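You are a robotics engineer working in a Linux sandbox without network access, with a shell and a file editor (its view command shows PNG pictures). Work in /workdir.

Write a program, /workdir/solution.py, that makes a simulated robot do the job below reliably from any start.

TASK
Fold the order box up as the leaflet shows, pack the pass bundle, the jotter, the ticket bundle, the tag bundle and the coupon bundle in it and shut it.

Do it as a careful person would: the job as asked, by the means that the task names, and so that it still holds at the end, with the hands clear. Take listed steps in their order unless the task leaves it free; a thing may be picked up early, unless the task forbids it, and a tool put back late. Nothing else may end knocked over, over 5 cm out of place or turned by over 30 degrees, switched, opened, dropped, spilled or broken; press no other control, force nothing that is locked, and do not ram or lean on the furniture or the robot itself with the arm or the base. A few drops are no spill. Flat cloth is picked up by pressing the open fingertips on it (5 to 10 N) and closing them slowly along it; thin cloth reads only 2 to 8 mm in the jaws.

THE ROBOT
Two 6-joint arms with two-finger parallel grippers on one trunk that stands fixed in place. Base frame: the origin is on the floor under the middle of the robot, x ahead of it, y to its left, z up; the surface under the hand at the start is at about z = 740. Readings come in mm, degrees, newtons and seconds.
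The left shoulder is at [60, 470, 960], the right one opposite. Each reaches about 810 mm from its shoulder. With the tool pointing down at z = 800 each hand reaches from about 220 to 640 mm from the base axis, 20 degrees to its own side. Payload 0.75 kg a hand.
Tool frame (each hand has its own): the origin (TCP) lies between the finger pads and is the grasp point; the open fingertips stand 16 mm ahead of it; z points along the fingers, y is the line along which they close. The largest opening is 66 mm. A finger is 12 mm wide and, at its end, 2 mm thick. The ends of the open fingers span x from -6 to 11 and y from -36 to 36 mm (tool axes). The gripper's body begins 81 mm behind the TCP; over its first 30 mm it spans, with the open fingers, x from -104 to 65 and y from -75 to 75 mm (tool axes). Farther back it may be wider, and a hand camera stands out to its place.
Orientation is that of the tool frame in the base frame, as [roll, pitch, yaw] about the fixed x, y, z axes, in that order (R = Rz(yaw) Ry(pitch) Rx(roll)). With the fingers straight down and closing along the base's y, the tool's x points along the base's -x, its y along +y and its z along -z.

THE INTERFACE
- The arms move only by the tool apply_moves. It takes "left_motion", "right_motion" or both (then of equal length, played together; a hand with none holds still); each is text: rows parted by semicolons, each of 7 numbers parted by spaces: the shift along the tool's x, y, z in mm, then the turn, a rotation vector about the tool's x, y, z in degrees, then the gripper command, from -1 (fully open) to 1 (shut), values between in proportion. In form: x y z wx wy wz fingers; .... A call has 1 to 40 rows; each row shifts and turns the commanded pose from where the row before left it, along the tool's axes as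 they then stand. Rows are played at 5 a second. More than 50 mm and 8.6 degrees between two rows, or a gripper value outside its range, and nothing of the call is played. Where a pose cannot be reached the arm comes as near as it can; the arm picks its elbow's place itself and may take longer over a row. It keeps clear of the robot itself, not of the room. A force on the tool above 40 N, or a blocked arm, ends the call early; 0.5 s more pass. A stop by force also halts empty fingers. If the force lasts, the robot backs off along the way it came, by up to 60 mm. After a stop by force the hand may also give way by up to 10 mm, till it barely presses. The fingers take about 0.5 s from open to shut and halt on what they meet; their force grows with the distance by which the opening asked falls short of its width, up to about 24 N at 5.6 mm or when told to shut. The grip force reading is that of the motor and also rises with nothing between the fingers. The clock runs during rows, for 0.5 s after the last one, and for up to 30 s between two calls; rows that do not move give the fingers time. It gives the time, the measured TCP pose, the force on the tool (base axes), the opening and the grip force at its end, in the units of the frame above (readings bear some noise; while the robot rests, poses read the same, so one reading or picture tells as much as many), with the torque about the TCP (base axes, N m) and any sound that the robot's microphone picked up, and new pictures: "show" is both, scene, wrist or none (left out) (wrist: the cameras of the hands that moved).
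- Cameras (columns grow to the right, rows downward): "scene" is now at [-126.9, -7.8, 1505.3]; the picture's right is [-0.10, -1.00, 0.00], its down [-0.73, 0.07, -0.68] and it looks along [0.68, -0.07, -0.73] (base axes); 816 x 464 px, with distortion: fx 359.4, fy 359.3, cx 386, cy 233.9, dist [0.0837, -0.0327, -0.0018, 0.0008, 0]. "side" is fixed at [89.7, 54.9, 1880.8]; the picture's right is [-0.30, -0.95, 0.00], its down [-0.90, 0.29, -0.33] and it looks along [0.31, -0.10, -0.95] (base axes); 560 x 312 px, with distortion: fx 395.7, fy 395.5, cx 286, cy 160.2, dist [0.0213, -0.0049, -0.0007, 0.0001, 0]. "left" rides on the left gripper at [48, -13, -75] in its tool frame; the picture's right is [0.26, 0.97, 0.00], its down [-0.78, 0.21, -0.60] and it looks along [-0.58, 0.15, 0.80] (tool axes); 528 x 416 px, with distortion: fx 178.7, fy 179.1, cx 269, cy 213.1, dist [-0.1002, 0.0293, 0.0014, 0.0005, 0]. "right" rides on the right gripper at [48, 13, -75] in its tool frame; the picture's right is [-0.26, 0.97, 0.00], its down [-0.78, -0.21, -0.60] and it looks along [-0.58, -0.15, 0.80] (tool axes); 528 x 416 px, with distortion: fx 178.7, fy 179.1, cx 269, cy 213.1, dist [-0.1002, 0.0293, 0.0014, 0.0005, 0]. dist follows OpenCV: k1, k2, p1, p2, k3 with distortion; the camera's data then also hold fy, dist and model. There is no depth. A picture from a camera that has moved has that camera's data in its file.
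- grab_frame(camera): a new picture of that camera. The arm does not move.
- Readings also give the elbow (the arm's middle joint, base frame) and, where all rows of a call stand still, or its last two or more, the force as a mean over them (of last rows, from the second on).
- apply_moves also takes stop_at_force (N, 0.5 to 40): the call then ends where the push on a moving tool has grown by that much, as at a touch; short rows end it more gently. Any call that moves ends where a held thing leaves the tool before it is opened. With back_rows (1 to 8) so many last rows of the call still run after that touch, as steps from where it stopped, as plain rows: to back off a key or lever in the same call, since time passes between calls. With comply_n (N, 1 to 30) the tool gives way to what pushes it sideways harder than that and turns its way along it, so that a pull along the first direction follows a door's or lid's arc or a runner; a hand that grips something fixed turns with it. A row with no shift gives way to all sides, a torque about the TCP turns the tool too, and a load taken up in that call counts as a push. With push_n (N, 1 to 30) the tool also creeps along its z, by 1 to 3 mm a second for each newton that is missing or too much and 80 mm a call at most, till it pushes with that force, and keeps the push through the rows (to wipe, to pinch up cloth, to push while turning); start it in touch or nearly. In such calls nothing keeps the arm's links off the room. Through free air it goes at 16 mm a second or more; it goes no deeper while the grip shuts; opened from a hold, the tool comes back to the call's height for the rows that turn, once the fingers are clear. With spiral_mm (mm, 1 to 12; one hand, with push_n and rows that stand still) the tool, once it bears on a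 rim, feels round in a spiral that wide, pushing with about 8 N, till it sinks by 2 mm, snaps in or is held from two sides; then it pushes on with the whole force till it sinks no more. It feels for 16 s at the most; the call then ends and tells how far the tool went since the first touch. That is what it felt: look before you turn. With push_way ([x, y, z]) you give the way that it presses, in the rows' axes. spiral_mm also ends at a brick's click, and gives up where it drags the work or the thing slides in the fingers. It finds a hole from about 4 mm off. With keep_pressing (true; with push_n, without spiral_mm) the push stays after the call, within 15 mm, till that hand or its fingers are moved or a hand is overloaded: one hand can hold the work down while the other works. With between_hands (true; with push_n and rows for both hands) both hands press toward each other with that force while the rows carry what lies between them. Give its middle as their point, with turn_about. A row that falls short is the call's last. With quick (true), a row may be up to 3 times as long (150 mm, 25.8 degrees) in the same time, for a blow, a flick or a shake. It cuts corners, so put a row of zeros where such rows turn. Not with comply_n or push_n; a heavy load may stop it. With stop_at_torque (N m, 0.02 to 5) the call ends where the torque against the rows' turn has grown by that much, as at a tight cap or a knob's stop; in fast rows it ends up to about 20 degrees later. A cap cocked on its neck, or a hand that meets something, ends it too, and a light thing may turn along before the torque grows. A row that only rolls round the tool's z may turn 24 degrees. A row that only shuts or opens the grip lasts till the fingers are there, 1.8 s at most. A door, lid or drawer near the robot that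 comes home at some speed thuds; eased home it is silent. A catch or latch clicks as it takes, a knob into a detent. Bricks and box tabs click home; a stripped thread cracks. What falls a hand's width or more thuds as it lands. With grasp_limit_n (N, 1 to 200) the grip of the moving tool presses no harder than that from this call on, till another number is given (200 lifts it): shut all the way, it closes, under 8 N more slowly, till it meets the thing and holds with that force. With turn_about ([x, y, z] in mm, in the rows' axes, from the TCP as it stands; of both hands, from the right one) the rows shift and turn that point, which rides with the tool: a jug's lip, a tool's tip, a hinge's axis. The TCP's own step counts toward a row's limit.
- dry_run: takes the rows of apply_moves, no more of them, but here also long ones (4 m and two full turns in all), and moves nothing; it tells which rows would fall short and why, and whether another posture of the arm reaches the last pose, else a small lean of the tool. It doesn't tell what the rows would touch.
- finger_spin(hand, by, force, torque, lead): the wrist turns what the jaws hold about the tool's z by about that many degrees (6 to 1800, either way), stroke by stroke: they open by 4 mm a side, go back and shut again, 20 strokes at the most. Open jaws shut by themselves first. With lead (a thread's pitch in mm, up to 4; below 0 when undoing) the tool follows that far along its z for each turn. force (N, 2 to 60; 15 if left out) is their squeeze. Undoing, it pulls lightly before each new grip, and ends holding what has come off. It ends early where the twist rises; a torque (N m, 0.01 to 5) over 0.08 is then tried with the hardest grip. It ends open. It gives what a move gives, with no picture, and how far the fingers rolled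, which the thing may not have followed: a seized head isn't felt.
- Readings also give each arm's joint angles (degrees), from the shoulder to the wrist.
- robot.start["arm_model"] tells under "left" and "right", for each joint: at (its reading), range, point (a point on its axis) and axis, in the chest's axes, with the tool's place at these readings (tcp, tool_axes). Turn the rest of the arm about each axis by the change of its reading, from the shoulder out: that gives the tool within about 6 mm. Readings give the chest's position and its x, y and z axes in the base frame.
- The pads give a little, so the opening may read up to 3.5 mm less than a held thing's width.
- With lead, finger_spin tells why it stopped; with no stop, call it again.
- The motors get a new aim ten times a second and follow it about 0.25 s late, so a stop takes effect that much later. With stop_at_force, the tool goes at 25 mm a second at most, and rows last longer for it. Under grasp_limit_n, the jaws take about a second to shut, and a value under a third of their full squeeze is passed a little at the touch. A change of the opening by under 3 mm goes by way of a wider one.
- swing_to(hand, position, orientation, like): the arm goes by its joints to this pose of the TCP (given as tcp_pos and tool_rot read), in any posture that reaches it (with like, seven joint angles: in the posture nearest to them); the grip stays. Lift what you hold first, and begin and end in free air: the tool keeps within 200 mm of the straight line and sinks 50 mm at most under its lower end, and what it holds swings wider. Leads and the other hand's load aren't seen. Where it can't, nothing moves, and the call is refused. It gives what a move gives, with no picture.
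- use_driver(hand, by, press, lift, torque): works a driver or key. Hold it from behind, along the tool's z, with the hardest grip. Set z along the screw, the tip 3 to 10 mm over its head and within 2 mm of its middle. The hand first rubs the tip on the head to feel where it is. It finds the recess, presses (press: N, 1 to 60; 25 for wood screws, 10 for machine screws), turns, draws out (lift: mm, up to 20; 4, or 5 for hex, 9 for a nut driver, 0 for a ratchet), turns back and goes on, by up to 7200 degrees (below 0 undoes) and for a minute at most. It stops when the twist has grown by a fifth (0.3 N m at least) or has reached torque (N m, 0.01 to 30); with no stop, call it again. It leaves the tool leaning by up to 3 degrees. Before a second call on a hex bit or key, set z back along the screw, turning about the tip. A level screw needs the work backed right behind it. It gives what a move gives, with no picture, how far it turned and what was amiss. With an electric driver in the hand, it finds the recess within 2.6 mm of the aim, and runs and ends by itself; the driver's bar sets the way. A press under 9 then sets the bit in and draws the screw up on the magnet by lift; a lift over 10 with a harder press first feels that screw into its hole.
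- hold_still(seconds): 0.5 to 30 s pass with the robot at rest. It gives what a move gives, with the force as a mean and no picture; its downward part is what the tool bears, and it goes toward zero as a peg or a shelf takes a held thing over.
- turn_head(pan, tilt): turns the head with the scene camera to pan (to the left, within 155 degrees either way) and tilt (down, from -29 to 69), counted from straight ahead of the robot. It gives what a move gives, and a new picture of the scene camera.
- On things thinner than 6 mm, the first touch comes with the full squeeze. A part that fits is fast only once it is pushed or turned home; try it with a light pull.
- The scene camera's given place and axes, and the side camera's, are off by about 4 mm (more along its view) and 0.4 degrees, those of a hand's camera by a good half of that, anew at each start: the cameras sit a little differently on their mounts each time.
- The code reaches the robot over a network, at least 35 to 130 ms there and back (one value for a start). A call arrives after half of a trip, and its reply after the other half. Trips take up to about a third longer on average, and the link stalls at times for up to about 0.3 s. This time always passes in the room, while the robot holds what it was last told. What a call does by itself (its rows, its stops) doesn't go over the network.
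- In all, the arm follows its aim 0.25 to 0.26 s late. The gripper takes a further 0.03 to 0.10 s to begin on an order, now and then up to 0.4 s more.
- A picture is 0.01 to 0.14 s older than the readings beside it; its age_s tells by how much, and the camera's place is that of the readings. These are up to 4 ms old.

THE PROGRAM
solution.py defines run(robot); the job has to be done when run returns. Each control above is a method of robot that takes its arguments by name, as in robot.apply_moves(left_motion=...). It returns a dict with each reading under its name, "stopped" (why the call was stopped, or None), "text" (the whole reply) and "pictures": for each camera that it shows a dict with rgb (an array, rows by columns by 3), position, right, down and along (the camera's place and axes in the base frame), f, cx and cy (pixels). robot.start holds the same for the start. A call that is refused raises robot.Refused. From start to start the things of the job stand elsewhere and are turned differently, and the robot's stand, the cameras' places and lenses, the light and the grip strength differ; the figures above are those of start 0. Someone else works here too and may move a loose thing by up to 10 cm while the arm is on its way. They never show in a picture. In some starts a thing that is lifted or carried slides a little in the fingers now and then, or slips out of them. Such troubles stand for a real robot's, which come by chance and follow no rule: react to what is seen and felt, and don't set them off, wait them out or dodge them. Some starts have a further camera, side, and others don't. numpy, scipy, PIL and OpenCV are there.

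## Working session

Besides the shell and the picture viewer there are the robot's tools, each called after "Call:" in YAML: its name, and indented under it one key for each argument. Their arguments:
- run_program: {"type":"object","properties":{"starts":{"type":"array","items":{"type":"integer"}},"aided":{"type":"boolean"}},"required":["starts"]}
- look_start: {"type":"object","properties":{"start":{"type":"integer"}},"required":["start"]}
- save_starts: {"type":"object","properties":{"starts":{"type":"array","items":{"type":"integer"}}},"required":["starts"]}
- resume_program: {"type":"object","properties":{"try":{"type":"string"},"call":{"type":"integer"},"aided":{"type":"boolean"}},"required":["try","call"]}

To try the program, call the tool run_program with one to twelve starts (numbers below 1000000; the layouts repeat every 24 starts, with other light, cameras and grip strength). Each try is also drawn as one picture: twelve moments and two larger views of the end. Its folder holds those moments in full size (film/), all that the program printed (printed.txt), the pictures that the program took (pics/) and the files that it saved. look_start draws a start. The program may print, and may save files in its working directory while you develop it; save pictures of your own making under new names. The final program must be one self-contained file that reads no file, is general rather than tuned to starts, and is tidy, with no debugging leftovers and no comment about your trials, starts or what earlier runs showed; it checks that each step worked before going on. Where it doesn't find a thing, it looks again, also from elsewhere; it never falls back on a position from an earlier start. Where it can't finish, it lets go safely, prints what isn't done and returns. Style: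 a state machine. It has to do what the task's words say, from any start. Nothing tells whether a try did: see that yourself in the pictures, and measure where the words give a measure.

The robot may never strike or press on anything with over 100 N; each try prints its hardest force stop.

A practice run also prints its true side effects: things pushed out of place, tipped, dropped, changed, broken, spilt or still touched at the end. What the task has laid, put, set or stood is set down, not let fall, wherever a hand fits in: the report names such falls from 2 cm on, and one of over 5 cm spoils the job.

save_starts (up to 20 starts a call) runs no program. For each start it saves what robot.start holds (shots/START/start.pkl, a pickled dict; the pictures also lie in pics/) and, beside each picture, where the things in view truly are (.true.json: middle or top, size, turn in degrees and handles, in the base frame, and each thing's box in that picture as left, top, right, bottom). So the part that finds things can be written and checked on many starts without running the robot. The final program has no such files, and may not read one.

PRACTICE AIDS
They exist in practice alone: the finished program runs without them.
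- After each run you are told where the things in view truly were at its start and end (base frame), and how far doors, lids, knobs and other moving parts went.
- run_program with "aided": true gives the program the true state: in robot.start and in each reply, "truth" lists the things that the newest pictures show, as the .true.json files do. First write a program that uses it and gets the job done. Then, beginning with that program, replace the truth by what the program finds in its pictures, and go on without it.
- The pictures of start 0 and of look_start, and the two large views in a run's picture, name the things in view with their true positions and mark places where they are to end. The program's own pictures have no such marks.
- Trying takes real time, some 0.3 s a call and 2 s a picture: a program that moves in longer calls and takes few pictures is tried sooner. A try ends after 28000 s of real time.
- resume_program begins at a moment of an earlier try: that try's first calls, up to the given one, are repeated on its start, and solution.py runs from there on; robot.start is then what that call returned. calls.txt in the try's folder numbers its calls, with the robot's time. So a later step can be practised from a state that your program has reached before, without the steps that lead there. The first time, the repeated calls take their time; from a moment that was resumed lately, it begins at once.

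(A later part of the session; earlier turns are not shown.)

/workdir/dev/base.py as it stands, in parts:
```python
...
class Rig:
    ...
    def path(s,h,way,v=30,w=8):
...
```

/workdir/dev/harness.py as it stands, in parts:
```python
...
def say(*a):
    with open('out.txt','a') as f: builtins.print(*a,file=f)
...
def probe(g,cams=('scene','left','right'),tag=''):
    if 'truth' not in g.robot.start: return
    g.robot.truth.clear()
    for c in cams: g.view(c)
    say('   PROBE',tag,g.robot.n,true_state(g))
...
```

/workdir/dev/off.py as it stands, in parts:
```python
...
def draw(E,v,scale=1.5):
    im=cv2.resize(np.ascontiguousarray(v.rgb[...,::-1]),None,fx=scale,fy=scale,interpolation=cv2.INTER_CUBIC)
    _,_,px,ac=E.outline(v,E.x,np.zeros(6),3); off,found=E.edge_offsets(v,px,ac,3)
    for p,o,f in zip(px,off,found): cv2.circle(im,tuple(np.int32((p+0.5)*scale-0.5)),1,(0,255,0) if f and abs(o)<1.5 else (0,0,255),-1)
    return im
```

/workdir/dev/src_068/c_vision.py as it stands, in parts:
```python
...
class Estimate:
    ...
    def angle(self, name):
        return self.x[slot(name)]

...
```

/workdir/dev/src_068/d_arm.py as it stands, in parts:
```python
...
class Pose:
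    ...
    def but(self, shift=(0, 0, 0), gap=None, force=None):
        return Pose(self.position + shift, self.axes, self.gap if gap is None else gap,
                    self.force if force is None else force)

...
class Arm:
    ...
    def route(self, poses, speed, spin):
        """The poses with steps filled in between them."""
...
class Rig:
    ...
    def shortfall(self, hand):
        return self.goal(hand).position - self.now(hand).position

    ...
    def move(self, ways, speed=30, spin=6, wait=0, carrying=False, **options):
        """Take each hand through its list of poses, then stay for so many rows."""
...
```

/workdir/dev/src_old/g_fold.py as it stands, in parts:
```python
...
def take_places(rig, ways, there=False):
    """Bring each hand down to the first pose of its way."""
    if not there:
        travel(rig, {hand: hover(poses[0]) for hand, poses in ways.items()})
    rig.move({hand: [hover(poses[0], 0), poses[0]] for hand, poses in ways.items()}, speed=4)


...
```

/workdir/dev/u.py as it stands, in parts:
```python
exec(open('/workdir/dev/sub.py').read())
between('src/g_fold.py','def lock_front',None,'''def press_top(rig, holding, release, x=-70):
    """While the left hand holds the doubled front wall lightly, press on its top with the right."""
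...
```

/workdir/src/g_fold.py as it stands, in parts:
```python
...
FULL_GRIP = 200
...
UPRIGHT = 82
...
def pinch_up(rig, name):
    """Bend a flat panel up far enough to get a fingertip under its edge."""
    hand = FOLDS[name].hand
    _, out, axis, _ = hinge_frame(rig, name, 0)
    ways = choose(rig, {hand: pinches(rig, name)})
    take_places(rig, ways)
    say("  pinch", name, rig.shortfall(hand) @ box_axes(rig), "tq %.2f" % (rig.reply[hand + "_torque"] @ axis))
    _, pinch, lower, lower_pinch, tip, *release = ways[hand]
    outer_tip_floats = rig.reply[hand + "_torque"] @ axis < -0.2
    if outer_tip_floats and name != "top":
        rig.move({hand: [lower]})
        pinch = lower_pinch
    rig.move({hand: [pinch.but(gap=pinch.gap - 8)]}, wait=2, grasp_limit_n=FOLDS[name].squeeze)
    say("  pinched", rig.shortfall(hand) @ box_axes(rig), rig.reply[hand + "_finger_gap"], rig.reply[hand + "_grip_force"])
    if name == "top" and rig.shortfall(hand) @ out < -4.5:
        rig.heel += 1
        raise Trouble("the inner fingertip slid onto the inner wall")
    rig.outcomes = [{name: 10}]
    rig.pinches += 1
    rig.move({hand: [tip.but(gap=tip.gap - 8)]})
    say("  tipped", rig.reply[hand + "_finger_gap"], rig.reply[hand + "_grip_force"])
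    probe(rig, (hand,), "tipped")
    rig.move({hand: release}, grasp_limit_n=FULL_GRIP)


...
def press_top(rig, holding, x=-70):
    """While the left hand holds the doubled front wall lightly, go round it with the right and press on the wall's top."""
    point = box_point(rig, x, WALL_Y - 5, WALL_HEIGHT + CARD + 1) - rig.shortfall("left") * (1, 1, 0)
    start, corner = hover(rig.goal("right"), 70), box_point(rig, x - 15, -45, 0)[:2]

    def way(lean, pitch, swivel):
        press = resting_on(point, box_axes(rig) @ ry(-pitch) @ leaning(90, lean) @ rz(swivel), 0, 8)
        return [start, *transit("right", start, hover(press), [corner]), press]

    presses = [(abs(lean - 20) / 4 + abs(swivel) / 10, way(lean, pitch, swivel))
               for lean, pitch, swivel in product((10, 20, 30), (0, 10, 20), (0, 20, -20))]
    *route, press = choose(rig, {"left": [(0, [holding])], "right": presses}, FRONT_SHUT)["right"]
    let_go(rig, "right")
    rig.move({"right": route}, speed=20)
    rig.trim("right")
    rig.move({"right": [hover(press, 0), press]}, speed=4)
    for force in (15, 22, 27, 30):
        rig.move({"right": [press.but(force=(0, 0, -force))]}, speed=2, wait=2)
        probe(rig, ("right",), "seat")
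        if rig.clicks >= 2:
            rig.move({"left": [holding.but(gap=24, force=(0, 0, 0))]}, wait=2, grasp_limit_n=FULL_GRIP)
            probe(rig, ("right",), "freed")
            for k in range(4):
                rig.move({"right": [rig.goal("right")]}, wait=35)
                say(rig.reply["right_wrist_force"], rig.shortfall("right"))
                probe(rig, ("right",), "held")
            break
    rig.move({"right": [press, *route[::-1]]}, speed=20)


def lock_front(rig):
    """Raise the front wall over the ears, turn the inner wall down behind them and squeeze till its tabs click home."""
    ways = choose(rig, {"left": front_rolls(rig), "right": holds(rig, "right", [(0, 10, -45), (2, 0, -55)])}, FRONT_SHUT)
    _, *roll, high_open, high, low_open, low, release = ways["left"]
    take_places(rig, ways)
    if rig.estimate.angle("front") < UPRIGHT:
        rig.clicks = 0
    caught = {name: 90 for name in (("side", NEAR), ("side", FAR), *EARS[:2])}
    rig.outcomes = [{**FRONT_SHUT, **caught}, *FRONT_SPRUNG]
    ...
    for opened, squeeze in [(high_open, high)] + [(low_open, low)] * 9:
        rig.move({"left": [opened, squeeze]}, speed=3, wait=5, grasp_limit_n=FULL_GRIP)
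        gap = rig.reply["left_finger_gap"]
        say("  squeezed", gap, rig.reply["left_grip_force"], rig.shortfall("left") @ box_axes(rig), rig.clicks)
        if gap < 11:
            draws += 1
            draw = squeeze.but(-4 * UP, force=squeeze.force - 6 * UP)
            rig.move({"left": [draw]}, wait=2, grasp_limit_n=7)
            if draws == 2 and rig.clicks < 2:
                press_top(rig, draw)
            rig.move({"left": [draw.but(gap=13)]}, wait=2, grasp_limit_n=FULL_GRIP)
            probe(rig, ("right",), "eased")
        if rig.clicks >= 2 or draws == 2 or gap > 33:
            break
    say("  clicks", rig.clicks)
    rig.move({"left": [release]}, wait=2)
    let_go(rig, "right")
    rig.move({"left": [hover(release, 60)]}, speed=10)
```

```bash
cd /workdir && cat dev/src_068/g_pack.py dev/src_068/h_lid.py
```

```text
# ------------------------------------------------------ handling the bundles

BERTHS = {      # x, y and yaw in the box's frame, the height of what the bundle rests on, and the play along x
    "pass bundle": (39, 18, 90, CARD, 11),
    "jotter": (39, 18, 90, CARD + BUNDLE_HEIGHT, 11),
    "ticket bundle": (-42, 18, 90, CARD, 11),
    "tag bundle": (-42, 18, 90, CARD + BUNDLE_HEIGHT, 11),
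    "coupon bundle": (-3, -61, 0, CARD, 35),
}
TABLE_TILES = [vec(x, y) for x in (340, 600) for y in (-520, -260, 0, 260, 520)]
SURE = 0.4
CLEARANCE = 25.0
GRIP_HEIGHT = 2.5


class Bundle:
    """Where a bundle lies: x, y and yaw, and the height of what it rests on."""

    def __init__(self, name, place, floor=0.0):
        self.name, self.place, self.floor = name, place, floor
        self.length, self.width = BUNDLES[name][:2]

    def distance(self, points):
        """The least level distance of the points from the bundle."""
        local = abs((points[:, :2] - self.place[:2]) @ rz(self.place[2])[:2, :2]) - (self.length / 2, self.width / 2)
        return (np.linalg.norm(np.maximum(local, 0), axis=1) + np.minimum(local.max(1), 0)).min()

    def points(self):
        grid = np.stack(np.meshgrid(*[np.linspace(-0.5, 0.5, 7)] * 2), -1).reshape(-1, 2) * (self.length, self.width)
        return self.place[:2] + grid @ rz(self.place[2])[:2, :2].T

    def grip(self, lean, flip, reverse, shift, tilt=0):
        """The open gripper astride the bundle."""
        along = rz(self.place[2] + reverse)
        height = TABLE + self.floor + GRIP_HEIGHT + 5 * np.sin(lean * RAD) + 0.2 * abs(tilt)
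        point = vec(*self.place[:2], height) + along @ vec(shift + 5 * np.tan(lean * RAD), 0, 0)
        return at_tip(point, along @ rx(tilt) @ ry(-lean) @ DOWN @ rz(flip), min(self.width + 15, WIDEST))


def berth(rig, name):
    x, y, yaw, floor, _ = BERTHS[name]
    return Bundle(name, vec(*box_point(rig, x, y, 0)[:2], rig.estimate.x[2] + yaw), floor)


def in_tray(rig, point):
    """How far the point lies inside the tray's walls (below zero: outside)."""
    local = abs((point[:2] - rig.estimate.x[:2]) @ box_axes(rig)[:2, :2]) - (SIDE_X, WALL_Y)
    return -np.linalg.norm(np.maximum(local, 0)) - min(local.max(), 0)


def floor_under(rig, name, place):
    """The height of what a bundle at this place rests on."""
    for other in rig.bundles.values():
        if other.name != name and other.floor < BUNDLE_HEIGHT and other.distance(place[None]) < -3:
            return other.floor + BUNDLE_HEIGHT
    above = vec(*place[:2], TABLE + 300)
    return CARD if np.isfinite(card_depth(rig.estimate.frames(), above, -UP[None])[0]) else 0.0


def see_bundle(rig, view, name, centres, reach=132, floor=0.0, yaws=range(-180, 180, 12)):
    """The bundle as this view shows it near one of the centres, on the table or on the card; else None."""
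    near_card = [centre for centre in centres if in_tray(rig, centre) > -300 - reach]
    found = [spot_bundle(rig.estimate, view, name, around, reach, yaws, floor=floor, ground=ground)
             for around, ground in ((centres, ON_TABLE), (near_card, ON_CARD)) if around]
    place, score = max(found, key=lambda pair: pair[1])
    rival = max(match_bundle(rig.estimate, view, other, place, 12, 3.0, place[2] + vec(0, 180), floor, ground)[1]
                for other in BUNDLES if other != name for ground in (ON_TABLE, ON_CARD))
    say("  see", name, view.camera, place, "%.2f rival %.2f" % (score, rival), [round(float(f[1]), 2) for f in found], errs(rig, name, place))
    return Bundle(name, place, floor_under(rig, name, place)) if score > max(SURE, rival) else None


def find_bundles(rig, names):
    """Look for those of the bundles whose place is not known: from the head, then with the hands' cameras."""
    def search(view, centres):
        for name in names:
            if name not in rig.bundles:
                bundle = see_bundle(rig, view, name, centres)
                if bundle:
                    rig.bundles[name] = bundle
        return all(name in rig.bundles for name in names)

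    if all(name in rig.bundles for name in names):
        return
    rest(rig)
    if search(rig.view("scene"), TABLE_TILES):
        return
    for hand, x, y in (("left", 430, 380), ("right", 430, -400), ("left", *rig.estimate.x[:2]),
                       ("right", 560, -330), ("left", 560, 300), ("right", 330, -220), ("left", 330, 250)):
        target = vec(x, y, TABLE)
        travel(rig, {hand: looking(hand, target, 300, 12, heading(hand, target)), OTHER[hand]: rest_pose(OTHER[hand])})
        if search(rig.view(hand), [target[:2] + corner for corner in product((-125, 125), repeat=2)]):
            return
    raise Trouble("the %s is nowhere to be seen" % next(name for name in names if name not in rig.bundles))


def crowding(rig, bundle, grip):
    """By how much the fingers, astride the bundle, would come too near to the other bundles."""
    tips = np.array([grip.tip(finger) - grip.axes[:, 2] * back for finger in (-1, 1) for back in (0, 14)])
    return max([11 - other.distance(tips) for other in rig.bundles.values()
                if other.name != bundle.name and other.floor > bundle.floor - 8] + [0])


def transfers(rig, bundle, target):
    """The best hand for taking the bundle to the target, with its score and its two grips."""
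    ways = []
    for lean, flip, reverse, shift, tilt in product((0, 10, 20), (0, 180), (0, 180), (0, -15, 15), (0, -5, 5)):
        grip = bundle.grip(lean, flip, reverse, shift, tilt)
        cost = lean / 4 + abs(shift) / 4 + abs(tilt) + crowding(rig, bundle, grip)
        for leave in (target.grip(lean, flip, turned, shift) for turned in (0, 180)):
            ways.append((cost + crowding(rig, target, leave), [grip, leave, hover(leave, 66 - target.floor)]))
    best = {}
    for hand in HANDS:
        swivel = lambda poses: np.ptp([joint_angles(hand, p.position, p.axes)[5] for p in poses])
        options = [(cost + swivel(poses) / 100, poses) for cost, poses in ways
                   if min(reach_margin(hand, p.position, p.axes) for p in poses) > 2]
        best[hand] = ranked(rig.estimate, hand, options, 12)[0] if options else (-99, None)
    hand = max(HANDS, key=lambda hand: best[hand][0])
    say("  transfer", bundle.name, hand, round(best[hand][0]))
    return (hand, *best[hand])


def feel_down(rig, hand, pose, depth=4):
    """Lower the hand to a little under the pose; gives how far above the pose it comes to rest."""
    rig.move({hand: [hover(pose, 6)]}, speed=6)
    rig.move({hand: [hover(pose, -depth)]}, speed=3)
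    return rig.now(hand).position[2] - pose.position[2]


def draw_nearer(rig, bundle):
    """Press the fingertips on a bundle that lies where it cannot be gripped and draw it toward a better place."""
    hand = "left" if bundle.place[1] > 0 else "right"
    top = vec(*bundle.place[:2], TABLE + bundle.floor + BUNDLE_HEIGHT)
    toward = vec(400, 420 * SIDE_OF[hand], top[2]) - top
    things = np.vstack([card_spheres(rig.estimate.frames())[:, :2]]
                       + [other.points() for other in rig.bundles.values() if other.name != bundle.name])
    ways = []
    for swerve, length, lean in product((0, -25, 25, -50, 50), (70, 45), (0, 15, 30, 40, 50)):
        shift = rz(swerve) @ unit(toward) * length
        room = min(Bundle(bundle.name, bundle.place + shift * t).distance(things) for t in (0.5, 1))
        start = resting_on(top, leaning(heading(hand, top), lean), 14, 9)
        drag = start.force + 5 * unit(shift)
        cost = lean / 5 - shift @ unit(toward) / 10 - min(room, 15) / 2
        ways.append((cost, [start, start.but(force=drag), start.but(shift, force=drag)]))
    poses = choose(rig, {hand: ways})[hand]
    del rig.bundles[bundle.name]
    travel(rig, {hand: hover(poses[0], 20), OTHER[hand]: rest_pose(OTHER[hand])}, 100)
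    height = feel_down(rig, hand, poses[0])
    rig.move({hand: [pose.but(UP * height) for pose in poses]}, speed=10)
    rig.move({hand: [hover(poses[-1], 0), hover(poses[-1], 30)]}, speed=10)
    rig.bundles[bundle.name] = Bundle(bundle.name, bundle.place + poses[-1].position - poses[0].position)


def take_bundle(rig, hand, bundle, grip):
    """Feel for the floor beside the bundle and close the fingers on it just above."""
    travel(rig, {hand: hover(grip, 25)}, 60)
    rig.trim(hand)
    height = feel_down(rig, hand, grip) + GRIP_HEIGHT
    say("  touch %.1f" % height, rig.reply[hand + "_wrist_force"])
    if height > 9.5:
        raise Trouble("a finger came down on something beside the %s" % bundle.name)
    grip = hover(grip, height if bundle.floor < BUNDLE_HEIGHT else 4)
    rig.move({hand: [grip, grip, grip.but(gap=bundle.width - 9)]}, wait=2)
    if abs(rig.reply[hand + "_finger_gap"] - bundle.width + 1) > 3.5:
        raise Trouble("the fingers did not close on the %s" % bundle.name)
    rig.carried = hand, rig.goal(hand)


def carry_way(rig, hand, start, end):
    """Poses from one grip to the other: low over the table, and into the tray from its side, just over the wall."""
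    def lifted(pose):
        clear = -in_tray(rig, pose.tip()) if rig.estimate.angle("front") > 45 else np.inf
        height = TABLE + GRIP_HEIGHT + np.interp(clear, (60, 78), (66, 30))
        return within_reach(hand, pose.but(UP * (height - pose.tip()[2]), gap=start.gap, force=(0, 0, 1)))
    inner, outer = sorted((in_tray(rig, pose.tip()) for pose in (start, end)), reverse=True)
    gate = [box_point(rig, 210 * SIDE_OF[hand], 0, 0)[:2]] if inner > 0 and outer < -130 else []
    return [lifted(pose) for pose in (start, *transit(hand, start, end, gate, 18))]


def put_bundle(rig, hand, bundle, grip, target, leave):
    """Carry the bundle over, allow for how it then sits in the fingers, and set it down."""
    way = carry_way(rig, hand, rig.goal(hand), leave)
    low = max(next((k for k, pose in enumerate(way) if pose.tip()[2] > TABLE + 45), len(way)), 1)
    rig.move({hand: way[:low]}, speed=25, carrying=True)
    now = rig.now(hand)
    turned = now.axes @ grip.axes.T
    middle = now.position + turned @ (vec(*bundle.place[:2], TABLE + bundle.floor) - grip.position)
    lengthwise = unit(now.axes[:, 0] * (1, 1, 0))
    yaw = bundle.place[2] + np.arctan2(turned[1, 0], turned[0, 0]) / RAD
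    held = see_bundle(rig, rig.view(hand), bundle.name, [middle], 24, middle[2] - TABLE, [yaw])
    slid = (held.place - middle)[:2] @ lengthwise[:2] if held else 0
    say("  slid %.1f" % slid)
    shifted = leave.but(-slid * unit(leave.axes[:, 0] * (1, 1, 0)))
    if abs(slid) > 7 and crowding(rig, target, shifted) < crowding(rig, target, leave) + 1:
        leave = shifted
    leave = leave.but(gap=way[0].gap)
    rig.move({hand: carry_way(rig, hand, way[low - 1], leave)}, speed=22, carrying=True)
    if in_tray(rig, target.place) > 0:
        confirm_box(rig)
    rig.move({hand: [hover(leave, 22)]}, speed=22, carrying=True)
    rig.trim(hand, (0.6, 0.6, 0))
    rig.move({hand: [hover(leave, 14), hover(leave, 7)]}, speed=8, carrying=True)
    rig.move({hand: [leave.but(force=(0, 0, -3))]}, speed=3)
    say("  down", rig.now(hand).position - leave.position)
    free = leave.but(gap=bundle.width + 6)
    rig.carried = None
    rig.move({hand: [free]}, wait=2)
    rig.move({hand: [hover(free, 20), hover(free, 55 - target.floor),
                     within_reach(hand, hover(free, 95 - target.floor).but(gap=WIDEST))]}, speed=15, wait=1)


def back_off(rig):
    """Set down whatever is held, open the fingers and take both hands up and away."""
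    if rig.carried and rig.reply[rig.carried[0] + "_grip_force"] > 5 < rig.reply[rig.carried[0] + "_finger_gap"]:
        hand, grip = rig.carried
        rig.carried = None
        rig.move({hand: carry_way(rig, hand, rig.goal(hand).but(gap=grip.gap), grip) + [grip.but(force=(0, 0, -3))]}, speed=10)
    rig.carried = None
    for hand in HANDS:
        pose = rig.goal(hand).but(force=(0, 0, 0))
        rig.move({hand: [pose, *[pose.but(gap=min(rig.now(hand).gap + 10, WIDEST))] * 2]}, grasp_limit_n=FULL_GRIP)
        rig.move({hand: [within_reach(hand, withdrawn(rig.goal(hand), np.clip(TABLE + 100 - pose.tip()[2], 40, 100)))]}, speed=15)


def move_bundle(rig, name, target):
    """Take the bundle to the target and see where it has come to lie; or, if it has moved, only see that."""
    bundle = rig.bundles[name]
    hand, score, grips = transfers(rig, bundle, target)
    if score < -8:
        draw_nearer(rig, bundle)
        return
    del rig.bundles[name]
    travel(rig, {hand: within_reach(hand, hover(grips[0], 85)).but(gap=WIDEST), OTHER[hand]: rest_pose(OTHER[hand])}, 100)
    seen = see_bundle(rig, rig.view(hand), name, [bundle.place], floor=bundle.floor)
    if not seen:
        return
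    taker, score, grips = transfers(rig, seen, target)
    if np.linalg.norm((seen.place - bundle.place)[:2]) < 25 and taker == hand and score >= -8:
        take_bundle(rig, hand, seen, grips[0])
        put_bundle(rig, hand, seen, grips[0], target, grips[1])
        yaw = seen.place[2] + rotvec(grips[1].axes @ grips[0].axes.T)[2]
        yaw = target.place[2] + 180 * round((yaw - target.place[2]) / 180)
        seen = see_bundle(rig, rig.view(hand), name, [target.place], 40, target.floor, [yaw])
    if seen:
        rig.bundles[name] = seen


def swept_by(rig, places):
    """Points of the table that the box covers on its way to these places."""
    way = [rig.estimate.x[PLACE]]
    for place in places:
        way += slide_places(way[-1], place)
    card = np.vstack([card_spheres(panel_frames(place, rig.estimate.x[ANGLES])) for place in way[::2] + way[-1:]])
    return card[card[:, 2] < TABLE + 45, :2]


def parking_place(rig, name, swept):
    """A place on the table, clear of the box's way and of the other bundles, where the bundle is easily taken again."""
    bundle = rig.bundles[name]
    others = np.vstack([other.points() for other in rig.bundles.values() if other.name != name])
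    options = []
    for hand, ys in (("left", range(260, 521, 20)), ("right", range(-490, -199, 20))):
        for x, y, swivel in product(range(270, 591, 20), ys, (0, -45, 45, 90)):
            span = np.linalg.norm((x, y) - SHOULDER[hand][:2])
            cost = np.linalg.norm((x, y) - bundle.place[:2]) / 15 + max(span - 460, 260 - span, 0) / 5 + abs(swivel) / 15
            if (y > 0) == (bundle.place[1] > 0):
                options.append((cost, Bundle(name, vec(x, y, heading(hand, vec(x, y, 0)) + swivel))))
    best = np.inf, None
    for cost, place in sorted(options, key=lambda pair: pair[0]):
        if cost < best[0]:
            cost += 2 * (max(CLEARANCE + 15 - place.distance(swept), 0) + max(30 - place.distance(others), 0))
            best = min(best, (cost, place), key=lambda pair: pair[0])
    say("  park", name, best[1].place, round(best[0]))
    return best[1]


# --------------------------------------------------------- shutting the lid
# A step of the fingertips behind the lid: the back wall's angle, the lid's angle, the distance
# from the lid's hinge, and the forces into the lid and along it.

RAISING = [(45, 0, 160, 0, 0), (70, 0, 140, 1, 0), (88, 0, 90, 1, 0), (90, 18, 85, 3, 1)]
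SHUTTING = [(75, 0, 125, 1, 0), (90, 0, 85, 3, 0), (90, 15, 85, 3, 1), (90, 30, 80, 2, 1.5), (90, 45, 80, 2, 1.5),
            (90, 58, 80, 2, 1.5)]
SHUT = {"back": 88, "lid": 92, "flap": 88}


def lid_point(rig, back, lid, x, along, depth):
    """A point of the lid at these crease angles: so far from its hinge and so far off its inner face."""
    hinge = vec(x, -WALL_Y, CARD / 2) + rx(-back) @ vec(0, LID_Y + WALL_Y, 0)
    return box_point(rig, *(hinge + rx(-back - lid) @ vec(0, -along, depth)))


def tray_holds(rig):
    """Ways for the left hand to hold the empty tray down, clear of the lid that comes up."""
    lid = lid_spheres(rig.estimate.supposing({"back": 80, "lid": 42}))
    ways = [(cost, [at_tip(pose.tip(), pose.axes @ rz(roll), 30, 0, pose.force)])
            for cost, (pose, _) in holds(rig, "left", [(0, 0, 25), (2, 0, 35)]) for roll in (0, 180, 45, -45)]
    return [(cost + max(30 - gap_between(spheres_of(poses), lid), 0), poses) for cost, poses in ways]


def lid_lifts(rig, top=62):
    """Ways to take the near wing between the fingers and swing lid and back wall up by it."""
    box, back, lid = box_axes(rig), rig.estimate.angle("back"), rig.estimate.angle("lid")

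    def way(flip, first, last):
        def pose(angle, gap, pull=0):
            axes = box @ rx(-np.interp(angle, (0, top), (first, last))) @ pointing((flip, 0, 0))
            point = lid_point(rig, angle, lid, 1.5 - WING_X, 110, 28)
            return Pose(point - axes @ vec(3, 0, 8), axes, gap, box @ rx(-angle) @ vec(0, -pull, 0))
        return [pose(back, 40), pose(back, 0), *[pose(angle, 0, 2) for angle in np.linspace(back, top, 10)],
                pose(50, 0), pose(40, 0), pose(31, 0), pose(31, 30)]

    return [((top - last + first) / 3, way(flip, first, last))
            for flip in (1, -1) for first in (-25, -35) for last in (10, 20, 30)]


def lift_lid(rig):
    """Bend the back wall up far enough to get the fingertips under the lid."""
    ways = choose(rig, {"right": lid_lifts(rig), "left": tray_holds(rig)})
    poses = ways["right"]
    take_places(rig, ways, {"right": 45, "left": 25})
    rig.outcomes = [{"back": back, "lid": lid} for back, lid in ((20, 8), (5, 15), (0, 0))]
    rig.move({"right": poses[1:2]}, wait=2)
    if rig.reply["right_finger_gap"] < 0.8:
        raise Trouble("the fingers missed the wing")
    rig.move({"right": poses[2:-4]}, speed=10, wait=20)
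    probe(rig, ("scene",), "lid lifted")
    rig.move({"right": poses[-4:-1]}, speed=10)
    rig.move({"right": [poses[-1], poses[-1], withdrawn(poses[-1], 60)]}, speed=15)
    let_go(rig, "left")


def lid_pushes(rig, steps):
    """Ways to come in behind the lid and follow its outer face with the fingertips through the steps still to go."""
    box, back, lid = box_axes(rig), rig.estimate.angle("back"), rig.estimate.angle("lid")
    steps = [step for step in steps[:-1] if step[0] + step[1] > back + lid] + steps[-1:]

    def way(swivel, last):
        def pose(back, lid, along, push=0, drag=0):
            axes = box @ leaning(90 - swivel * max(lid, 0) / 90, np.interp(back + lid, (105, 165), (55, last)))
            force = box @ rx(-back - lid) @ vec(0, -drag, push)
            return at_tip(lid_point(rig, back, lid, 0, along, -CARD / 2 - 4), axes, 50, 0, force)
        behind = pose(back, lid - 14, steps[0][2] + 5)
        return [withdrawn(behind, 70), behind] + [pose(*step) for step in steps]

    return [(abs(last - 30) / 10 + swivel / 20, way(swivel, last)) for swivel in (0, 15, 30) for last in (20, 30, 40)]


def push_back_up(rig):
    """Push the back wall upright against the ears and hold it there till its crease has set."""
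    ways = choose(rig, {"right": lid_pushes(rig, RAISING), "left": tray_holds(rig)}, {"back": 80, "lid": 42})
    poses = ways["right"]
    take_places(rig, ways, {"right": 0, "left": 25})
    rig.outcomes = [{"back": back, "lid": lid} for back, lid in ((46, 18), (46, 0), (20, 20))]
    rig.move({"right": poses[1:]}, speed=9)
    probe(rig, ("scene",), "lid pushed")
    upright = at_tip(lid_point(rig, 90, 0, 0, 12, -CARD / 2 - 3), poses[-1].axes, 50, 0, box_axes(rig) @ vec(0, 5, 0))
    rig.move({"right": [upright]}, speed=7, wait=10)
    probe(rig, ("scene",), "back upright")
    rig.move({"right": [upright.but(box_axes(rig) @ vec(0, -190, 40), force=(0, 0, 0))]}, speed=10)
    let_go(rig, "left")


def shut_lid(rig, tuck_at=70):
    """Push the lid over while the left hand braces the tray, tuck the flap in behind the front wall and push on."""
    box, flap = box_axes(rig), rig.estimate.angle("flap")
    steps = SHUTTING + [(90, tuck_at, 80, 2, 1.5), (90, 81, 80, 3, 1.5), (90, 90, 80, 5, 2)]
    *over, entered, home = choose(rig, {"right": lid_pushes(rig, steps)}, SHUT)["right"]

    def before(y, z):
        return at_tip(box_point(rig, 0, y, z), box @ leaning(-90, 50), 56)

    def on_flap(lid, angle, along, push):
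        axes = box @ rx(-90 - lid - angle)
        point = lid_point(rig, 90, lid, 0, LID_Y - FLAP_Y, 0) + axes @ vec(0, -along, -4)
        return at_tip(point, before(0, 0).axes, 56, 0, axes @ vec(0, 0, push))

    take_places(rig, {"right": over, "left": [before(WALL_Y + 20, 40)]}, {"right": 0})
    rig.outcomes = [SHUT, *[dict(zip(SHUT, angles)) for angles in ((88, 80, 92), (83, 60, flap), (83, 60, 0), (50, 50, flap))]]
    rig.move({"left": [before(WALL_Y + 6, 40)]}, speed=5)
    rig.move({"right": over[1:]}, speed=6)
    probe(rig, ("scene",), "lid over")
    start = min(flap - 20, 45)
    rig.move({"left": [before(125, 45), before(135, 110), on_flap(tuck_at, start, 33, 0)]}, speed=10)
    rig.move({"left": [on_flap(tuck_at, angle, 33, max(angle - flap, 0) / 10) for angle in np.linspace(start, 104, 6)]}, speed=4)
    probe(rig, ("scene",), "tucked")
    rig.move({"left": [on_flap(81, 98, 17, 5)], "right": [entered]}, speed=3)
    probe(rig, ("scene",), "entered")
    rig.move({"left": [before(115, 75)]}, speed=8)
    rig.move({"right": [home]}, speed=3, wait=2)
    say("  home", rig.shortfall("right") @ box, rig.reply["right_wrist_force"])
    probe(rig, ("scene",), "home")
    rig.move({"right": [hover(home, 0), hover(home, 90)]}, speed=8)


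def press_lid(rig):
    """Push a lid home whose flap is already in behind the front wall."""
    poses = choose(rig, {"right": lid_pushes(rig, [(90, 91, 110, 8, 2)])}, SHUT)["right"]
    take_places(rig, {"right": poses}, {"right": 0})
    rig.outcomes = [SHUT, {name: rig.estimate.angle(name) for name in SHUT}]
    rig.move({"right": poses[1:]}, speed=4, wait=2)
    rig.move({"right": [hover(poses[-1], 0), hover(poses[-1], 90)]}, speed=8)
```

```bash
cd /workdir && cat dev/harness.py dev/b.py dev/full.py dev/part.py dev/final.py dev/r.sh dev/l.py; cat src/0_head.txt
```

```text
import builtins, pickle, base64, traceback
np.set_printoptions(precision=1,suppress=True,linewidth=200)
def say(*a):
    with open('out.txt','a') as f: builtins.print(*a,file=f)
VERBOSE=False
SHORT={'front':'F','top':'T','inner':'I','back':'B','lid':'L','flap':'P',('side',-1):'Sn',('side',1):'Sf',('wing',-1):'Wn',('wing',1):'Wf',('ear',-1,1):'Enf',('ear',1,1):'Eff',('ear',-1,-1):'Enb',('ear',1,-1):'Efb'}
TSHORT={'front wall':'F','wall top':'T','inner wall':'I','back wall':'B','lid':'L','lid flap':'P','right side':'Sn','left side':'Sf','right lid wing':'Wn','left lid wing':'Wf','right front ear':'Enf','left front ear':'Eff','right back ear':'Enb','left back ear':'Efb'}
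def describe(E): return '(%.0f %.0f %.1f) '%tuple(E.x[:3])+' '.join('%s%.0f'%(k,E.angle(n)) for n,k in SHORT.items() if abs(E.angle(n))>1.5)
def true_state(g,only=None):
    th=g.robot.truth; b=th.get('order box')
    if not th: return ''
    if b and 'order box lid' in th and 'order box back wall' not in th:
        l=th['order box lid']; c=(np.array(l['centre'])-b['centre'])@rz(b['yaw']+180); Bs=np.arange(-5,100,0.5)
        miss=np.hypot(-91.5-51.1*np.cos(Bs*RAD)-86.5*np.cos((Bs+l['now'])*RAD)-c[1],0.5+51.1*np.sin(Bs*RAD)+86.5*np.sin((Bs+l['now'])*RAD)-c[2])
        th=dict(th); th['order box back wall']={'now':Bs[miss.argmin()]}
    return '|| '+(('(%.0f %.0f %.0f%s) '%(*b['centre'][:2],wrap(b['yaw']+180),' tilt%d'%b['tilt'] if b['tilt'] else '')) if b else '')+' '.join('%s%.0f'%(k,th['order box '+n]['now']) for n,k in TSHORT.items() if 'order box '+n in th and abs(th['order box '+n]['now'])>1.5)
class Logged:
    def __init__(s,robot): s.r=robot; s.start=robot.start; s.Refused=robot.Refused; s.n=0; s.rig=None; s.last=robot.start; s.truth={}
    def __getattr__(s,name):
        fn=getattr(s.r,name)
        def call(**kw):
            r=fn(**kw); s.n+=1
            if 'left_tcp_pos' in r: s.last=r
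            d={k:v for k,v in {**s.last,**r}.items() if k!='pictures'}; d['n']=s.n; d['cams']={}; d['call']=name
            for c,p in (r.get('pictures') or {}).items():
                cv2.imwrite('c%03d_%s.png'%(s.n,c),p['rgb'][...,::-1]); d['cams'][c]={k:v for k,v in p.items() if k!='rgb'}
            g=s.rig; d['x']=g.estimate.x.copy(); d['outcomes']=g.outcomes
            if d['cams']: d['cov']=g.estimate.cov.astype(np.float32)
            d['goal']={h:a.goal and vars(a.goal) for h,a in g.arms.items()}; d['cmd']={h:a.command for h,a in g.arms.items()}
            with open('log.pkl','ab') as f: pickle.dump(d,f)
            extra=[l[:200] for l in r['text'].split('\n') if not l.startswith(('stops so far','t:','left_','right_','chest','head','left joints','right joints','stopped'))]
            if name!='grab_frame' and (VERBOSE or r['stopped'] or extra):
              for h in HANDS:
                if h+'_motion' in kw or kw.get('hand')==h:
                    p,R,_=g.estimate.arm(h,joint_angles(h,*read_pose(r,h))); go=g.arms[h].goal; B=rz(g.estimate.x[2]); o=vec(*g.estimate.x[:2],TABLE)
                    if go: say(s.n,'t%.0f'%r['t'],h[0],'tip',(p+R@tip_offset(0,0)-o)@B,'err',(p-go.position)@B,'%.1f'%np.linalg.norm(rotvec(R@go.axes.T)),'F',np.array(r[h+'_wrist_force'])@B,'gap',r[h+'_finger_gap'],r[h+'_grip_force'],(r['stopped'] or '')[:70],extra or '')
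            if r.get('pictures') and 'truth' in r:
                t=r['truth']; th={x['name']:x for x in (t['things'] if isinstance(t,dict) else t)}; s.truth.update(th); b=th.get('order box')
            return r
        return call
def mark(g,name,memo=None):
    st=dict(n=g.robot.n,name=name,x=g.estimate.x,cov=g.estimate.cov,memo=memo,packed=list(g.packed),focus=g.focus,peaks=g.peaks,clicks=g.clicks,bundles={n:vars(b) for n,b in g.bundles.items()},reply={k:v for k,v in g.reply.items() if k!='pictures'},arms={h:dict(goal=a.goal and vars(a.goal),command=a.command,strain=a.strain,drag=a.drag) for h,a in g.arms.items()})
    with open('marks.pkl','ab') as f: pickle.dump(st,f)
    say('== MARK',name,'call',g.robot.n,'t',g.reply['t'],describe(g.estimate),true_state(g))
def restore(g):
    st=pickle.loads(base64.b64decode(RESUME)); g.robot.n=st['n']; g.estimate.x=st['x']; g.estimate.cov=st['cov']; g.reply=g.robot.last=st['reply']
    for h,a in st['arms'].items():
        vars(g.arms[h]).update(a); g.arms[h].goal=a['goal'] and Pose(**a['goal'])
    for n,b in st.get('bundles',{}).items(): g.bundles[n]=Bundle(n,b['place'],b['floor'])
    g.packed=st.get('packed',[]); g.focus=st.get('focus',0); g.peaks=st.get('peaks',{}); g.clicks=st.get('clicks',0)
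    for a in g.arms.values(): a.adrift=False
    return st
def run(robot):
    L=Logged(robot); g=Rig(L); L.rig=g
    st=restore(g) if RESUME else None
    try: experiment(g,st)
    except Exception: say(traceback.format_exc()[-900:])
def clearance(pl,pr):
    S=[]
    for p in (pl,pr):
        l=np.vstack([hand_spheres(p.gap),(50,0,-80,26)]); S.append(np.c_[p.position+l[:,:3]@p.axes.T,l[:,3]])
    return (np.linalg.norm(S[0][:,None,:3]-S[1][None,:,:3],axis=2)-S[0][:,3:]-S[1][:,3]).min()
def probe(g,cams=('scene','left','right'),tag=''):
    if 'truth' not in g.robot.start: return
    g.robot.truth.clear()
    for c in cams: g.view(c)
    say('   PROBE',tag,g.robot.n,true_state(g))
def errs(g,name,place):
    t=g.robot.truth.get(name)
    if not t: return ''
    return 'off %s %.0f z%.0f tilt %s'%((place[:2]-t['centre'][:2])@rz(t['yaw'])[:2,:2],wrap(place[2]-t['yaw']),t['centre'][2]-748,t['tilt'])
#!/usr/bin/env python3
"b.py EXP.py [run markname]"
import sys,glob,os,base64; sys.path.insert(0,'/workdir/dev')
from v import *
res=None
if len(sys.argv)>2:
    d=rundir(sys.argv[2]); ms=[]
    with open(d+'/marks.pkl','rb') as f:
        while True:
            try: ms.append(pickle.load(f))
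            except EOFError: break
    m=[m for m in ms if m['name']==sys.argv[3] or str(m['n'])==sys.argv[3]][-1]; res=base64.b64encode(pickle.dumps(m)).decode(); print('resume',os.path.basename(d),m['n'])
src=''.join(open(f).read() for f in sorted(glob.glob('/workdir/src/[a-y]_*.py')))+'RESUME=%r\n'%(res,)+open('/workdir/dev/harness.py').read()+open('/workdir/dev/'+sys.argv[1]).read()
compile(src,'solution.py','exec')
open('/workdir/solution.py','w').write(src)
def experiment(g,st):
    job=Job(g)
    if st: job.stages=job.stages[len(job.stages)-st['memo']-EXTRA:]; job.calibrated=True
    job.run('decide' if st else 'survey')
EXTRA=0
def experiment(g,st):
    job=Job(g)
    if st: job.stages=job.stages[len(job.stages)-st['memo']:]; job.calibrated=True
    job.stages=job.stages[:COUNT]; swept=globals()['swept_by']
    job.run('decide' if st else 'survey')
COUNT=2
#!/usr/bin/env python3
"build the tidy solution"
import glob,re,sys
src=open('/workdir/src/0_head.txt').read()+'\n'.join(open(f).read().strip('\n')+'\n\n' for f in sorted(glob.glob('/workdir/src/[a-y]_*.py')))
src='\n'.join(l for l in src.split('\n') if not re.match(r'\s*(say|probe|mark)\(',l)).rstrip('\n')+'\n'
compile(src,'solution.py','exec')
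open(sys.argv[1] if len(sys.argv)>1 else '/workdir/solution.py','w').write(src)
print(len(src.split('\n')),'lines')
#!/bin/bash
# r.sh RUN START [regex] [from] [n]
grep -E "${3:-.}" /workdir/runs/$1_start$2/out.txt | sed -E 's/Enf([6-9][0-9]) Eff[6-9][0-9] Enb[6-9][0-9] Efb[6-9][0-9]/E/g; s/Sn(8[6-9]|9[01]) Sf(8[6-9]|9[01])/SS/g; s/ +/ /g; s/\[ /[/g; s/ \]/]/g; s/ gap [0-9.]+ [0-9.]+ *$//' | tail -n +${4:-1} | head -${5:-60} | cut -c1-190
#!/usr/bin/env python3
"l.py RUN from to : logged calls in the box frame"
import sys,glob,pickle
exec(''.join(open(f).read() for f in sorted(glob.glob('/workdir/src/[a-e]_*.py'))))
np.set_printoptions(precision=1,suppress=True,linewidth=200)
d0=sorted(glob.glob('/workdir/runs/%03d_*%s'%(int(sys.argv[1].split(':')[0]),(sys.argv[1].split(':')+[''])[1])))[0]
f=open(d0+'/log.pkl','rb'); E=Estimate(); last={}
while True:
    try: d=pickle.load(f)
    except EOFError: break
    show=int(sys.argv[2])<=d['n']<=int(sys.argv[3]); E.x=d['x']; B=rz(E.x[2]); o=vec(*E.x[:2],TABLE)
    if d['cams'] and show:
        t=d.get('truth'); th={x['name']:x for x in (t['things'] if isinstance(t,dict) else t)} if t else {}; b=th.get('order box')
        print(d['n'],list(d['cams']),b and (b['centre'],wrap(b['yaw']+180),b['tilt']),{n[10:].replace('right','near').replace('left','far'):x['now'] for n,x in th.items() if 'now' in x and abs(x['now'])>0.3 and abs(x['now']-89.5)>1})
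    for h in HANDS:
        go=d['goal'][h]
        if go and show and not d['cams'] and (h not in last or abs(last[h]['position']-go['position']).max()+abs(last[h]['gap']-go['gap'])+abs(last[h]['force']-go['force']).max()>0):
            p,R,_=E.arm(h,joint_angles(h,*read_pose(d,h)))
            print(d['n'],'t%.0f'%d['t'],h[0],'tip',(p+R@tip_offset(0,0)-o)@B,'err',(p-go['position'])@B,'z',R[:,2]@B,'F',np.array(d[h+'_wrist_force'])@B,'gap',d[h+'_finger_gap'],'/%.0f'%go['gap'],d[h+'_grip_force'],(d['stopped'] or '')[:60],' '.join(l for l in d['text'].split('\n') if 'heard' in l))
        last[h]=go
"""Fold the order box up, pack the five bundles in it and shut it.

A model of the box (its place and fourteen creases) is fitted to the camera pictures, together with
the errors of the arms and cameras. A state machine (Job) works through the stages: it brings the box
to where the hands can reach it, does one step, looks at the result and repeats the step if need be.
"""
```

```bash
cd /workdir && cp -r src dev/src_069 && cp dev/src_068/* src/ && ls runs | tail -15 && dev/r.sh 068 41 . 1 70
```

```text
064_start24
065_start24
066_start35
066_start36
066_start37
066_start38
066_start39
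066_start40
066_start41
066_start42
066_start43
066_start44
067_start41
068_start41
069_start41
 choose [13.3 17.3 34.8]
 confirm 0.98 [0. 0.5 0.]
 PROBE lifted 218 || (399 8 2) F53 T8 I40 Sn84 E
 fit [96.4 96.3] [580, 577] (399 2 1.2) F26 T6 I60 Sn85 Sf94 E || (399 8 2) F26 T8 I55 Sn84 E
 choose [15.8 14.8 22.1]
 confirm 0.97 [0.2 0.3 0.1]
 PROBE risen 230 || (400 7 2) F90 T11 I69 Sn84 E
231 t437 l tip [31.9 74.5 30.1] err [1.9 -1.5 1.8] 3.7 F [6.6 -6.1 1.3] gap 35.3 1.5 stopped in row 10 (left hand): the held thing left the tool; the comma 
 PROBE rolled 233 || (397 5 2) F90 T21 I119 Sf86 E
 squeezed 12.0 19.8 [2.3 5.4 -6.1] 0
 squeezed 8.2 29.6 [2.7 3.3 -3.9] 0
 PROBE eased 238 || (398 11 3) F90 T51 I122 Sf88 E
 squeezed 8.2 32.5 [5.5 -0. 5.] 0
 choose [11.9 20. 27.8]
 PROBE seat 245 || (394 8 2) F90 T61 I118 SS E
 PROBE seat 247 || (395 8 2) F90 T68 I112 SS E
 PROBE seat 249 || (395 8 2) F90 T71 I109 SS E
 PROBE seat 251 || (395 7 2) F90 T79 I101 SS E
252 t471 r tip [0.8 -58.6 70.6] err [0.3 -2.2 -3.8] 0.4 F [-3.6 -4.9 1.5] gap 55.9 0.1 ['heard: click, click']
 PROBE eased 254 || (395 6 2) F90 T78 I101 Sf89 E
 clicks 2
 fit [98. 73.5 73.6 94.9 65.] [671, 149, 151, 604, -31] (396 -7 0.8) F91 T71 I99 SS E || (397 -2 1) F90 T78 I101 Sf89 E
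== MARK lock the front wall call 265 t 484.2 (396 -7 0.8) F90 T84 I96 SS E || (397 -2 1) F90 T78 I101 Sf89 E
```

```bash
cd /workdir && dev/r.sh 067 41 'MARK|PROBE|heard|drag|TROUBLE|squeez' 1 80
```

```text
== MARK pack the ticket bundle call 462 t 866.0 (352 3 84.3) F90 T84 I96 B37 L10 P56 SS Wn98 Wf96 E || (352 8 85) F90 T76 I103 B37 SS Wn91 Enf90 Eff90 Enb84
== MARK pack the tag bundle call 478 t 891.9 (352 3 84.3) F90 T84 I96 B37 L10 P56 SS Wn98 Wf96 E || (352 8 85) F90 T76 I103 B37 SS Wn91 Enf90 Eff90 Enb84
== MARK pack the coupon bundle call 494 t 918.2 (352 3 84.3) F90 T84 I96 B37 L10 P56 SS Wn98 Wf96 E || (352 9 85) F90 T76 I103 B37 L5 SS Wn91 Wf93 E
 drag grip 8.4 32.8
 PROBE gripped 500 || (350 9 85) F90 T75 I105 SS E
 PROBE dragged 502 || (410 15 7) F90 T74 I106 SS E
 PROBE lid over 514 || (411 15 7) F87 T55 I91 B90 L71 P55 Wn91 Wf93 Enf89 Eff89
 PROBE tucked 517 || (411 15 7) F87 T55 I91 B89 L73 P102 Wn91 Wf93 Enf89 Eff89
 PROBE entered 519 || (411 15 7) F86 T55 I90 B90 L78 P104 Wn91 Enf89 Eff89
 PROBE home 522 || (412 16 7) F89 T62 I105 B90 L90 P102 Wn91 Enf90 Eff90
== MARK shut the lid call 527 t 986.1 (413 11 6.3) F90 T84 I96 B87 L91 P87 SS Wn98 Wf96 E || (412 16 7) F89 T63 I105 B88 L92 P100 Wn91 Enf90 Eff90 Enb90
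```

```bash
cd /workdir && cat dev/sub.py && python3 - <<'E'
import sys; sys.path.insert(0,'dev')
s=open('src/g_fold.py').read()
a=s.index("    for force in (15, 22, 27, 30):")
b=s.index("def lock_front")
s=s[:a]+'''    pressed = press.but(force=(0, 0, -30))
    rig.move({"right": [press.but(force=(0, 0, -force)) for force in range(10, 31, 2)]})
    for _ in range(4):
        if rig.clicks < 2:
            rig.move({"right": [pressed]}, wait=8)
            probe(rig, ("right",), "seat")
    rig.move({"left": [holding.but(gap=24, force=(0, 0, 0))]}, wait=2, grasp_limit_n=FULL_GRIP)
    probe(rig, ("right",), "freed")
    rig.move({"right": [pressed]}, wait=35)
    say(rig.reply["right_wrist_force"], rig.shortfall("right"))
    probe(rig, ("right",), "held")
    rig.move({"right": [press, *route[::-1]]}, speed=20)


'''+s[b:]
s=s.replace('''            if draws == 2 and rig.clicks < 2:
                press_top(rig, draw)
            rig.move({"left": [draw.but(gap=13)]}, wait=2, grasp_limit_n=FULL_GRIP)
''','''            if stiff_top if rig.clicks >= 2 else draws == 2:
                press_top(rig, draw)
            else:
                rig.move({"left": [draw.but(gap=13)]}, wait=2, grasp_limit_n=FULL_GRIP)
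''')
s=s.replace('''    take_places(rig, ways)
    if rig.estimate.angle("front") < UPRIGHT:
''','''    stiff_top = rig.estimate.angle("top") < rig.estimate.angle("inner")
    take_places(rig, ways)
    if rig.estimate.angle("front") < UPRIGHT:
''')
open('src/g_fold.py','w').write(s)
E
sed -i 's/COUNT=2/COUNT=1/' dev/part.py; python3 dev/b.py part.py 066:41 212
```

```text
def sub(f,a,b):
    f='/workdir/'+f; s=open(f).read(); assert a in s,(f,a); open(f,'w').write(s.replace(a,b))
def between(f,a,b,new):
    f='/workdir/'+f; s=open(f).read(); i=s.index(a); j=s.index(b,i+1) if b else len(s); open(f,'w').write(s[:i]+new+s[j:])
resume 066_start41 212
```

Call:
resume_program:
  try: "066_start41"
  call: 212
  aided: true

```text
start 41: the program ran to its end; ended at 492 s after 49 calls; force stops 0; side effects: none; picture: runs/070_start41/film.png
truly, at the start (base frame, mm): order box middle [353.0, -62.0, 741.0], turned -167.0 degrees; pass bundle middle [361.0, 237.0, 748.0], turned -36.0 degrees; order box inside top [354.0, -64.0, 743.0], turned -167.0 degrees; jotter middle [580.0, 319.0, 748.0], turned 22.0 degrees; ticket bundle middle [255.0, -612.0, 748.0], turned -95.0 degrees; tag bundle middle [329.0, -493.0, 748.0], turned -162.0 degrees; coupon bundle middle [516.0, -464.0, 748.0], turned 170.0 degrees; order box front wall middle [328.0, 52.0, 741.0], turned to -0.0 degrees (shut 90.0, open 0.0); order box wall top middle [322.0, 80.0, 741.0], turned to -0.0 degrees (shut 90.0, open 0.0); order box inner wall middle [316.0, 108.0, 741.0], turned to -0.0 degrees (shut 90.0, open 0.0); order box left front ear middle [447.0, 79.0, 741.0], turned to -0.0 degrees (shut 90.0, open 0.0); order box right front ear middle [209.0, 26.0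, 741.0], turned to -0.0 degrees (shut 90.0, open 0.0); order box left side middle [473.0, -36.0, 741.0], turned to 0.0 degrees (shut 90.0, open 0.0); order box lid middle [403.0, -286.0, 741.0], turned to 0.0 degrees (shut 90.0, open 0.0); order box right lid wing middle [295.0, -314.0, 741.0], turned to 0.0 degrees (shut 90.0, open 0.0); order box right side middle [234.0, -89.0, 741.0], turned to 0.0 degrees (shut 90.0, open 0.0)
truly, at the end (base frame, mm): order box middle [397.0, 4.0, 742.0], turned -178.0 degrees; pass bundle middle [366.0, 326.0, 748.0], turned -24.0 degrees; order box inside top [397.0, 3.0, 743.0], turned -178.0 degrees; jotter middle [580.0, 319.0, 748.0], turned 22.0 degrees; ticket bundle middle [255.0, -612.0, 748.0], turned -95.0 degrees; tag bundle middle [329.0, -493.0, 748.0], turned -162.0 degrees; coupon bundle middle [516.0, -464.0, 748.0], turned 170.0 degrees; order box lid flap middle [410.0, -332.0, 742.0], turned to 0.3 degrees (shut 90.0, open 0.0); order box right lid wing middle [294.0, -233.0, 742.0], turned to 0.3 degrees (shut 90.0, open 0.0); order box lid middle [406.0, -225.0, 741.0], turned to 0.1 degrees (shut 90.0, open 0.0); small scale tare button middle [414.0, 765.0, 889.0], slid to -0.0 (shut 0.0, open 2.0); order box left lid wing middle [518.0, -224.0, 742.0], turned to 0.5 degrees (shut 90.0, open 0.0); order box wall top middle [393.0, 93.0, 792.0], turned to 92.7 degrees (shut 90.0, open 0.0); order box right back ear middle [332.0, -91.0, 767.0], turned to 81.5 degrees (shut 90.0, open 0.0); order box back wall middle [402.0, -113.0, 742.0], turned to -0.1 degrees (shut 90.0, open 0.0); order box right front ear middle [326.0, 90.0, 767.0], turned to 89.6 degrees (shut 90.0, open 0.0)
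truly, parts that move: order box front wall turns from 90 (shut) to 0 (open) degrees: -0 at the start, -0 to 90.6 on the way, 89.5 at the end; order box wall top turns from 90 (shut) to 0 (open) degrees: -0 at the start, -0 to 94 on the way, 92.7 at the end; order box inner wall turns from 90 (shut) to 0 (open) degrees: -0 at the start, -0 to 123.6 on the way, 86.5 at the end; order box left front ear turns from 90 (shut) to 0 (open) degrees: -0 at the start, -0 to 91 on the way, 89.6 at the end; order box right front ear turns from 90 (shut) to 0 (open) degrees: -0 at the start, -0 to 90.8 on the way, 89.6 at the end; order box left side turns from 90 (shut) to 0 (open) degrees: 0 at the start, 0 to 91.3 on the way, 89.7 at the end; order box lid turns from 90 (shut) to 0 (open) degrees: 0 at the start, -0.1 to 0.1 on the way, 0.1 at the end; order box right lid wing turns from 90 (shut) to 0 (open) degrees: 0 at the start, 0 to 0.3 on the way, 0.3 at the end
```

```bash
cd /workdir && dev/r.sh 070 41 . 8 70; python3 dev/b.py part.py 061:24 260
```

```text
231 t437 l tip [29.5 74.7 30.7] err [-0.5 -1.3 2.4] 3.8 F [5.9 -6.5 0.8] gap 35.8 0.8 stopped in row 10 (left hand): the held thing left the tool; the comma 
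 PROBE rolled 233 || (399 6 2) F90 T20 I117 Sf86 E
 squeezed 10.8 19.9 [0.4 4.6 -7.4] 0
 PROBE eased 237 || (399 11 2) F90 T51 I122 Sf88 E
 squeezed 8.2 30.3 [7.2 5.1 -0.1] 0
 choose [11.9 20. 28.4]
243 t460 r tip [-75.5 84.2 54.2] err [-1.5 -0.1 -2.5] 0.6 F [4.4 10.8 32.3] gap 0.0 25.3 ['heard: click, click']
 PROBE freed 245 || (397 5 2) F91 T90 I91 SS E
[1.8, 6.2, 36.3] [2.1 2. 4.2]
 PROBE held 247 || (397 4 2) F90 T94 I86 SS E
 PROBE eased 249 || (397 4 2) F90 T93 I86 Sf90 E
 clicks 2
 fit [96.4 91.2 91.4 92. 64.4] [663, 531, 523, 546, -43] (396 -1 1.7) F90 T73 I98 Sn90 Sf92 E || (397 4 2) F90 T93 I86 Sf90 E
== MARK lock the front wall call 260 t 486.5 (396 -1 1.7) F90 T84 I96 Sn90 Sf92 E || (397 4 2) F90 T93 I86 Sf90 E
resume 061_start24 260
```

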